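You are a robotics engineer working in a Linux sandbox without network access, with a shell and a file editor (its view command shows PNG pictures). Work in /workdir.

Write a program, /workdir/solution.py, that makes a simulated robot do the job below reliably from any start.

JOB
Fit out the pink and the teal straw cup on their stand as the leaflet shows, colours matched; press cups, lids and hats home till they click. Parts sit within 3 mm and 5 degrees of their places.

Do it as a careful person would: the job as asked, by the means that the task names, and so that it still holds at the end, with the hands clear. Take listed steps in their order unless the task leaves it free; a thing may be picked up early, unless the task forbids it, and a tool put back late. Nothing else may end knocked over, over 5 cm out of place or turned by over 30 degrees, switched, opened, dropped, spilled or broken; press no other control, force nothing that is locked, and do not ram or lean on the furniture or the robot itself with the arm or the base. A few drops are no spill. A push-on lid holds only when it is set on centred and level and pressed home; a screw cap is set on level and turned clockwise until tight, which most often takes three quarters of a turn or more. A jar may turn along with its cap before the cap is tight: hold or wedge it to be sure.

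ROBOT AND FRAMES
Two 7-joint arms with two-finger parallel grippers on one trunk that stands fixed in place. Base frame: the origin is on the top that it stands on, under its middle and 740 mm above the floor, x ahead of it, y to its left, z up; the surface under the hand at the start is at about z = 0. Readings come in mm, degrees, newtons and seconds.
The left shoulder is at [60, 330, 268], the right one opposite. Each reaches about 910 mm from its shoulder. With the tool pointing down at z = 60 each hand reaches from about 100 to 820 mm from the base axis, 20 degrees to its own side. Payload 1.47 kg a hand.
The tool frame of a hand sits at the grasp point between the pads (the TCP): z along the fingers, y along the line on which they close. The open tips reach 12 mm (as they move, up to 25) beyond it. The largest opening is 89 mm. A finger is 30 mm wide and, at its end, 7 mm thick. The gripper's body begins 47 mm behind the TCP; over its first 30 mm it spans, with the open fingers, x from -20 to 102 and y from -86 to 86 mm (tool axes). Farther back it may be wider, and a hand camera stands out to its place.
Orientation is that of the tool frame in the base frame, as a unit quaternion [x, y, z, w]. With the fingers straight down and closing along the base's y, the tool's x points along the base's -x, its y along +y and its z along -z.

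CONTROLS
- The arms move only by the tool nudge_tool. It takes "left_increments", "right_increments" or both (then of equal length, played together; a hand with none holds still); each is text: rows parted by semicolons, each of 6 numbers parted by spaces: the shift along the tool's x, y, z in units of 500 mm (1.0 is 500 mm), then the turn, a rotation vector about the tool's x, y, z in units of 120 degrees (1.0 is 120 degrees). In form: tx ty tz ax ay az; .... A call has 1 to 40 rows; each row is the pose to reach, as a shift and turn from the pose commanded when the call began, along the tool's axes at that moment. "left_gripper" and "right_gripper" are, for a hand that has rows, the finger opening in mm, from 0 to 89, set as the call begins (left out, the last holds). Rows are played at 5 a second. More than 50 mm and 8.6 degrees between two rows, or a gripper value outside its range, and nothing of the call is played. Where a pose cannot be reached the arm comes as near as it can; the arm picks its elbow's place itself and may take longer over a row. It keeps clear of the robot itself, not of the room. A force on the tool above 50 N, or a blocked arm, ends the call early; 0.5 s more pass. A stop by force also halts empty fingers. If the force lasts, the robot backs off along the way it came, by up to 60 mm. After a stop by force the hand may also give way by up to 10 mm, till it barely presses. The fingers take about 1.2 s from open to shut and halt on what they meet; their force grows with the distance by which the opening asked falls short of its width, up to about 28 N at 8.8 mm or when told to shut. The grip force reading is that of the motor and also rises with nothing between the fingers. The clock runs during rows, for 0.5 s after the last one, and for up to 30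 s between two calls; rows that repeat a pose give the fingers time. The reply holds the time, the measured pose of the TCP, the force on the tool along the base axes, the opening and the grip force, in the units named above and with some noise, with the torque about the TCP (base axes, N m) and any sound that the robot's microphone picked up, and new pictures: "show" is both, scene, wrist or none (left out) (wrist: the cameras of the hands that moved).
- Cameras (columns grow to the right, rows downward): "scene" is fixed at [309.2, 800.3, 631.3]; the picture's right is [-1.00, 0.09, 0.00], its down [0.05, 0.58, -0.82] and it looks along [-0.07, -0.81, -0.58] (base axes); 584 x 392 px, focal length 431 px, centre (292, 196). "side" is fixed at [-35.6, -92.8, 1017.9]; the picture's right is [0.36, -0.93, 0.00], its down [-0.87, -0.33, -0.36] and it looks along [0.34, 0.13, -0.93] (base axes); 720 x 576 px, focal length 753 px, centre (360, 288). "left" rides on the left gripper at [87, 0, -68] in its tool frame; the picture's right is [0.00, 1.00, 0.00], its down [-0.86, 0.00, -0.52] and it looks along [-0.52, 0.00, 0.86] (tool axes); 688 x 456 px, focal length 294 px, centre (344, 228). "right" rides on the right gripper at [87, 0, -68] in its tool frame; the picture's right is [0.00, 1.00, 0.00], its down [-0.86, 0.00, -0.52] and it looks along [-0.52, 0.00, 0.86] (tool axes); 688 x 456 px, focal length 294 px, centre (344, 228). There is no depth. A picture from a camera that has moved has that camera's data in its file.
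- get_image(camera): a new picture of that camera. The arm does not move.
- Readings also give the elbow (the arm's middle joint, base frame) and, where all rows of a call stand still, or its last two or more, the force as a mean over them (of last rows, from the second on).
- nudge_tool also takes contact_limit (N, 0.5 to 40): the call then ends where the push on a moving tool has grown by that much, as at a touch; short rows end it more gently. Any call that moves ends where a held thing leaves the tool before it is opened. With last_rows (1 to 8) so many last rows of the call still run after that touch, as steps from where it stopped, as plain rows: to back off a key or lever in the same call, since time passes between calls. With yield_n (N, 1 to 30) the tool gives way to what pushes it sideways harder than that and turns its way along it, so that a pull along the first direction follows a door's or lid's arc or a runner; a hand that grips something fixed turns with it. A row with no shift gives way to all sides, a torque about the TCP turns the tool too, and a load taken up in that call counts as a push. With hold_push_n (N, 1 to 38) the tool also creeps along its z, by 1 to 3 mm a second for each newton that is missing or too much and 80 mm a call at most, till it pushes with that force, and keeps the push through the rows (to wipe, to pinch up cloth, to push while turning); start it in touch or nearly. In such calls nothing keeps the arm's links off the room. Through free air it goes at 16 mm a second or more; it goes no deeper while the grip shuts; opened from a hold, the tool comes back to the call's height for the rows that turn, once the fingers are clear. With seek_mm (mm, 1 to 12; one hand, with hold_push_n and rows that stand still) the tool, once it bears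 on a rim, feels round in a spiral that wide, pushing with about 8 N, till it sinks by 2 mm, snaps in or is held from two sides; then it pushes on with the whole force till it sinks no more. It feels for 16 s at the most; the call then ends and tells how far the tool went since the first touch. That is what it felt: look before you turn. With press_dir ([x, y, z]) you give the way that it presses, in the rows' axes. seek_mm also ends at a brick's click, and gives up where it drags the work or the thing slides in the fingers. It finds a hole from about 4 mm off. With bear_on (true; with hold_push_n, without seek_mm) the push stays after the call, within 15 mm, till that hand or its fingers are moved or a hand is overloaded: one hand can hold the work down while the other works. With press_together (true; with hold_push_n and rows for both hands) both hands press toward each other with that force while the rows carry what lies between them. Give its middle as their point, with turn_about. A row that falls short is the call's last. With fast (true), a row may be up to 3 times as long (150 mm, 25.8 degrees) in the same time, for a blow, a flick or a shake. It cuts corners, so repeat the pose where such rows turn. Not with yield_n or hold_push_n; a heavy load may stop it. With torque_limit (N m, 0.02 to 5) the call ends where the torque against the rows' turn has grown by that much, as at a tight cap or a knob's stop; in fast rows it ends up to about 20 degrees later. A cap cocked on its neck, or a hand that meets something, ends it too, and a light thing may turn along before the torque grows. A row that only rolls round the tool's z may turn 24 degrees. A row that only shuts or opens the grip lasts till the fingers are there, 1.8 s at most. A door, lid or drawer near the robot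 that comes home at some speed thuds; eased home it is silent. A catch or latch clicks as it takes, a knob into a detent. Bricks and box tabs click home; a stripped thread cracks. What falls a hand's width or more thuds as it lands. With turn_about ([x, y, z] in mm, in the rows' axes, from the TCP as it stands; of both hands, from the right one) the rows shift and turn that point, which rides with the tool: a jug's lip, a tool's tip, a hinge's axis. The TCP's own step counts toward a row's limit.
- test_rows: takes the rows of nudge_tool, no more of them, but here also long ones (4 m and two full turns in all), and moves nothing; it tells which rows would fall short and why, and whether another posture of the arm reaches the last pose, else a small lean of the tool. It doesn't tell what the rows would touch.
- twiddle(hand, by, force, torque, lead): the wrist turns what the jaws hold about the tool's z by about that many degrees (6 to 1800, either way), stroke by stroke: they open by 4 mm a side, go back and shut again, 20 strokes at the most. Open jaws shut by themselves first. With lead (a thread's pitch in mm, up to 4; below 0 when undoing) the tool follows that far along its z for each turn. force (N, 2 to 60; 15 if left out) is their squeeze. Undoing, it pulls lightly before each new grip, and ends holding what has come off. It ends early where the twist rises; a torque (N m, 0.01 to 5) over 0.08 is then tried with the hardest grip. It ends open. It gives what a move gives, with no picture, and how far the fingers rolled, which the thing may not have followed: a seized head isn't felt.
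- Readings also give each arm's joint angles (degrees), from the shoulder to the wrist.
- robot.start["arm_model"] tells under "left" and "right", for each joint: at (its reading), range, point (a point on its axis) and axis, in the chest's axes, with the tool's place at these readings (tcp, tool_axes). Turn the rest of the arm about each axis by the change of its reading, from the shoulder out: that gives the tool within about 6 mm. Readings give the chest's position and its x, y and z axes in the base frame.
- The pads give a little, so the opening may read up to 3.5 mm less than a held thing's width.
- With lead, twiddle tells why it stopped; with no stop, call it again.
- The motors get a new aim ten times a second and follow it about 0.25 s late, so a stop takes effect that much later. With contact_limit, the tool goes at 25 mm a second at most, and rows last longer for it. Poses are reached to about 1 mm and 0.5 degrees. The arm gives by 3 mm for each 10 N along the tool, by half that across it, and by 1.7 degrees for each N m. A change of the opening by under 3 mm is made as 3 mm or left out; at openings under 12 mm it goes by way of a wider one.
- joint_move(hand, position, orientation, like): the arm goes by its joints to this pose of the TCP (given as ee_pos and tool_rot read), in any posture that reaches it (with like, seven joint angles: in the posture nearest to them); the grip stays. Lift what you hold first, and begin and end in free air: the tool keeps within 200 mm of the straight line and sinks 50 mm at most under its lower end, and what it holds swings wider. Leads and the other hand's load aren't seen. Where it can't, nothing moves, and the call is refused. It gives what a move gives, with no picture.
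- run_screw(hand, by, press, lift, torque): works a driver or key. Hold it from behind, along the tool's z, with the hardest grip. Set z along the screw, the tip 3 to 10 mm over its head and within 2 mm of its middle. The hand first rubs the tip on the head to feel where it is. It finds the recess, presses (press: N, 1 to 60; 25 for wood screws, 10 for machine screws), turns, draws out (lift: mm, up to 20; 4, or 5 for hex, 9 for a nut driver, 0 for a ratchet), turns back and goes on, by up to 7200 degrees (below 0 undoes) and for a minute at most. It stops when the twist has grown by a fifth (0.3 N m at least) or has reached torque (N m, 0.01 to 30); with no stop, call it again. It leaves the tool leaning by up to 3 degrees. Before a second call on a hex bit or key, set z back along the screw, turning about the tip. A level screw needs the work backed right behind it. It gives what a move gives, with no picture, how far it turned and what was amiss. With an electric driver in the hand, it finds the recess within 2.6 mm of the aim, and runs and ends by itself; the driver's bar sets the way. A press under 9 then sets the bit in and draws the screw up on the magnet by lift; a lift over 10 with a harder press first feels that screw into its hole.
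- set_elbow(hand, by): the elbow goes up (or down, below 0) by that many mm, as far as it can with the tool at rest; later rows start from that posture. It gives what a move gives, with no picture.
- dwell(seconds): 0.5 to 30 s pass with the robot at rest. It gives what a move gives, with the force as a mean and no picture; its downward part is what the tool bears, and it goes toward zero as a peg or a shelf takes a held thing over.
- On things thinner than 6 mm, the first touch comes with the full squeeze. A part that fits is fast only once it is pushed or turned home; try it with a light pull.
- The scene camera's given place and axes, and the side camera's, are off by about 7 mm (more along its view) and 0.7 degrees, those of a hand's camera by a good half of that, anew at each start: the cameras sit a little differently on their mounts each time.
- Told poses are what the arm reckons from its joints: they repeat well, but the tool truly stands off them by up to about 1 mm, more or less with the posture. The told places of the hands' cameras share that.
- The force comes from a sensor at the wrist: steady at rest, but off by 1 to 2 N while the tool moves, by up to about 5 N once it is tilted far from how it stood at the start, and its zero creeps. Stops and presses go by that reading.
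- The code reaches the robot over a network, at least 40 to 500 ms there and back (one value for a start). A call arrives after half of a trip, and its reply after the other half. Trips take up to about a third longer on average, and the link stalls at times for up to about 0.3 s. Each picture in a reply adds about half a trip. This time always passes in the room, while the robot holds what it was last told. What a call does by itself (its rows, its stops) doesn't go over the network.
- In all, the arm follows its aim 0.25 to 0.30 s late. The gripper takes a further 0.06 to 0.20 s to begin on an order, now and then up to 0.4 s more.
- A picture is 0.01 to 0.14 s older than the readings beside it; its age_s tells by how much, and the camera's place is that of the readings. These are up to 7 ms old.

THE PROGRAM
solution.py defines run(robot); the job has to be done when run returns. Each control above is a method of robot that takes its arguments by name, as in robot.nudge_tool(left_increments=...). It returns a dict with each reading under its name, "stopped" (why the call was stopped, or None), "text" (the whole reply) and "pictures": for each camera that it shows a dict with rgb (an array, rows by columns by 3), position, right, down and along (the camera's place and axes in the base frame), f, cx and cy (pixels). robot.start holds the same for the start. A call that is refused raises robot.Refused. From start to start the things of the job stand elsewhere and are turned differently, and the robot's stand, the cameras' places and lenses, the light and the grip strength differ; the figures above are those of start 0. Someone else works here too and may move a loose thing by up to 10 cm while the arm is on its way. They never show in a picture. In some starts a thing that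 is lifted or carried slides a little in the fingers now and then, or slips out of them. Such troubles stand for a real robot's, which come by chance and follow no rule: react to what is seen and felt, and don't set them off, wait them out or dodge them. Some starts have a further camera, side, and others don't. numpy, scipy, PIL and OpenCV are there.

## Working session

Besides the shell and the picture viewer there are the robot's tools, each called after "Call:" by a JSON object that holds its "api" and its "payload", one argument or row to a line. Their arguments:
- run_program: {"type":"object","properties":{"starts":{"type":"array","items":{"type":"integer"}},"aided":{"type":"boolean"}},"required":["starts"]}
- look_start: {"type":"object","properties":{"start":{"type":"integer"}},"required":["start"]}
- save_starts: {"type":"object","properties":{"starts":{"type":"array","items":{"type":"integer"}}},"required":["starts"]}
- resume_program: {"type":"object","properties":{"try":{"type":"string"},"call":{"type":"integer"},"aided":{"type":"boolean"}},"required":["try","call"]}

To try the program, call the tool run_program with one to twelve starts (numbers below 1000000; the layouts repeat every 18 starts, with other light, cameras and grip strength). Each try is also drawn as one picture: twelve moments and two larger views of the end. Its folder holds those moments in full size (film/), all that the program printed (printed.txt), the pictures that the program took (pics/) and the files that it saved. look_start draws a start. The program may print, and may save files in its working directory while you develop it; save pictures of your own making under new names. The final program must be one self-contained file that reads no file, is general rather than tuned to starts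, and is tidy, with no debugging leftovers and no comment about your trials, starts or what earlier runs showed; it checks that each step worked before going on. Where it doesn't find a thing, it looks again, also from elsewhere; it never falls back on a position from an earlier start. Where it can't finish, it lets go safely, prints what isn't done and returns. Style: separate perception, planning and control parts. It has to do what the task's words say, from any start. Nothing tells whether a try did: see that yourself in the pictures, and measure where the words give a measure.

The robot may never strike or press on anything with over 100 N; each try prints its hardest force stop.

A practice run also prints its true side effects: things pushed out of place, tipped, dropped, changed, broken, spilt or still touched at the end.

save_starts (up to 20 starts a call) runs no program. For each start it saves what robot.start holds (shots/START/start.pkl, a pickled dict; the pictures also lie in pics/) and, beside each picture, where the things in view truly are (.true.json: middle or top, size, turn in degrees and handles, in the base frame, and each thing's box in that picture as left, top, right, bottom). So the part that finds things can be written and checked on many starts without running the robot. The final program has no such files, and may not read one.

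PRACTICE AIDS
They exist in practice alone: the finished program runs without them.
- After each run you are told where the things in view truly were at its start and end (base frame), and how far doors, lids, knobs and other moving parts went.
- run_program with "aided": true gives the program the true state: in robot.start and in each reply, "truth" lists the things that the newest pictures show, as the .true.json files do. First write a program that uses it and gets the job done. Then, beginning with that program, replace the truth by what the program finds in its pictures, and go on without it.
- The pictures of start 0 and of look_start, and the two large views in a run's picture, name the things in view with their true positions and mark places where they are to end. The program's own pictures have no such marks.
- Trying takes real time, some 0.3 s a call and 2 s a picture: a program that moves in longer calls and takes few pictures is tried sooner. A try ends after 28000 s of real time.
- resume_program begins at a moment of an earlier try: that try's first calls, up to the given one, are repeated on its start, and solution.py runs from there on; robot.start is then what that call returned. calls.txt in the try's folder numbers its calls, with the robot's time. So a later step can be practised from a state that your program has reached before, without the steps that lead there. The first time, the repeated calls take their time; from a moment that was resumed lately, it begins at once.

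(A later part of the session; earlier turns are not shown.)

View /workdir/runs/056_start471/film.png

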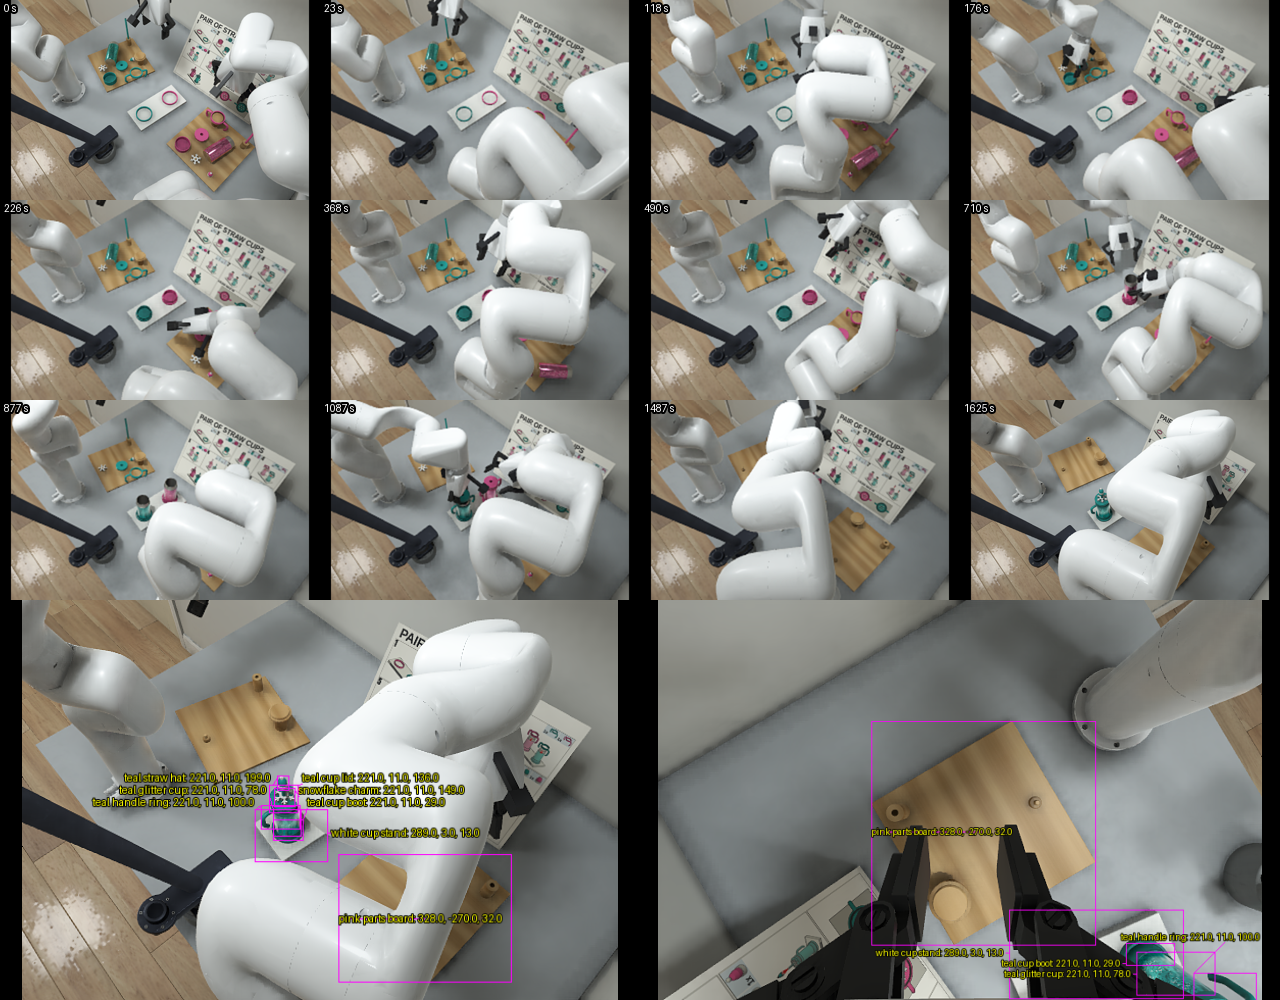

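View /workdir/runs/056_start472/film.png

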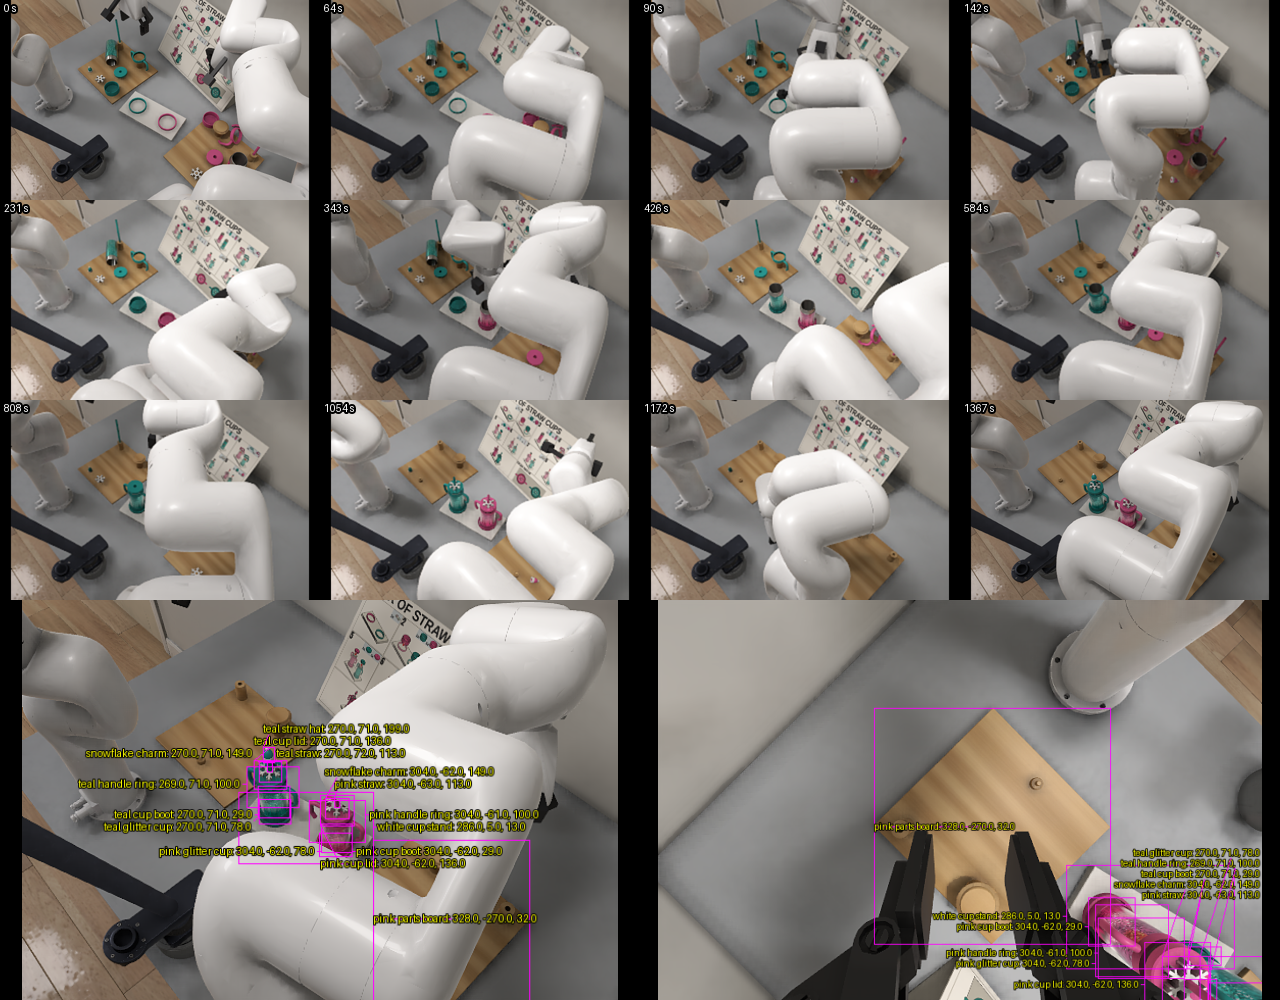

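```bash
cd /workdir; cmp solution.py final_v15.py && cmp solution.py runs/056_start474/solution.py && echo "solution.py = the tested build"; python chk.py; grep -nE "DEV|truth|open\(|pickle|imwrite|np\.load|time\.sleep|\bnote\(|trial|start [0-9]" solution.py; grep -n "print(" solution.py; tail -22 solution.py
```

```text
solution.py = the tested build
lines 3065 long []
unused []
unbound set()
1448:    others, trial = [each for each in things if each is not thing], replace(thing)
1449:    found = fit_widely(resting_belief(trial), reversals(trial), views, others)
1451:        trial = replace(thing)
1452:        found = fit_widely(resting_belief(trial), shifts_round(5), views, others)
1456:        if sunk(trial, others) > 2.5:   # Glare eats into outlines, so that things seem too far.
1457:            trial = replace(thing)
1458:            fit_widely(belief(trial, 3, 0.02, 0.05, 6, pivot=thing.shape.middle),
1459:                       [*reversals(trial), *shifts_round(5)], views, others)
1460:        thing.pose = trial.pose
1501:        trial = replace(part)
1504:        expected = held_belief(trial, tool, pinch)
1505:        found = fit_widely(expected, motions + reversals(trial), views, others, favour,
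1507:        if spins(trial):
1508:            found = fit_widely(replace(expected, pose=trial.pose), spins(trial), views, others)
1510:            best = found, trial.pose
2266:                print(f'Warning: {line}.')
3003:        print(f'The {COLOUR_NAMES[colour]} hat stays {np.hypot(x, y):.1f} mm off its axis.')
3030:                print(f'Setback at the {COLOUR_NAMES[colour]} {kind.name}: {trouble}.')
3049:                print(f'While clearing away: {trouble}.')
3060:            print(f'Stopped: {trouble}. Not done: {left}.')
            try:
                if worker.arm.load is not None and worker.still_holds():
                    self.put_down(worker)
                worker.park()
            except Exception as trouble:
                print(f'While clearing away: {trouble}.')

    def work(self):
        steps = list(product(PARTS, COLOURS))
        try:
            self.survey()
            while steps:
                self.step(*steps[0])
                steps.pop(0)
        except Exception as trouble:
            left = ', '.join(f'{COLOUR_NAMES[colour]} {kind.name}' for kind, colour in steps)
            print(f'Stopped: {trouble}. Not done: {left}.')
        self.clear_away()


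def run(robot):
    Job(robot).work()
```

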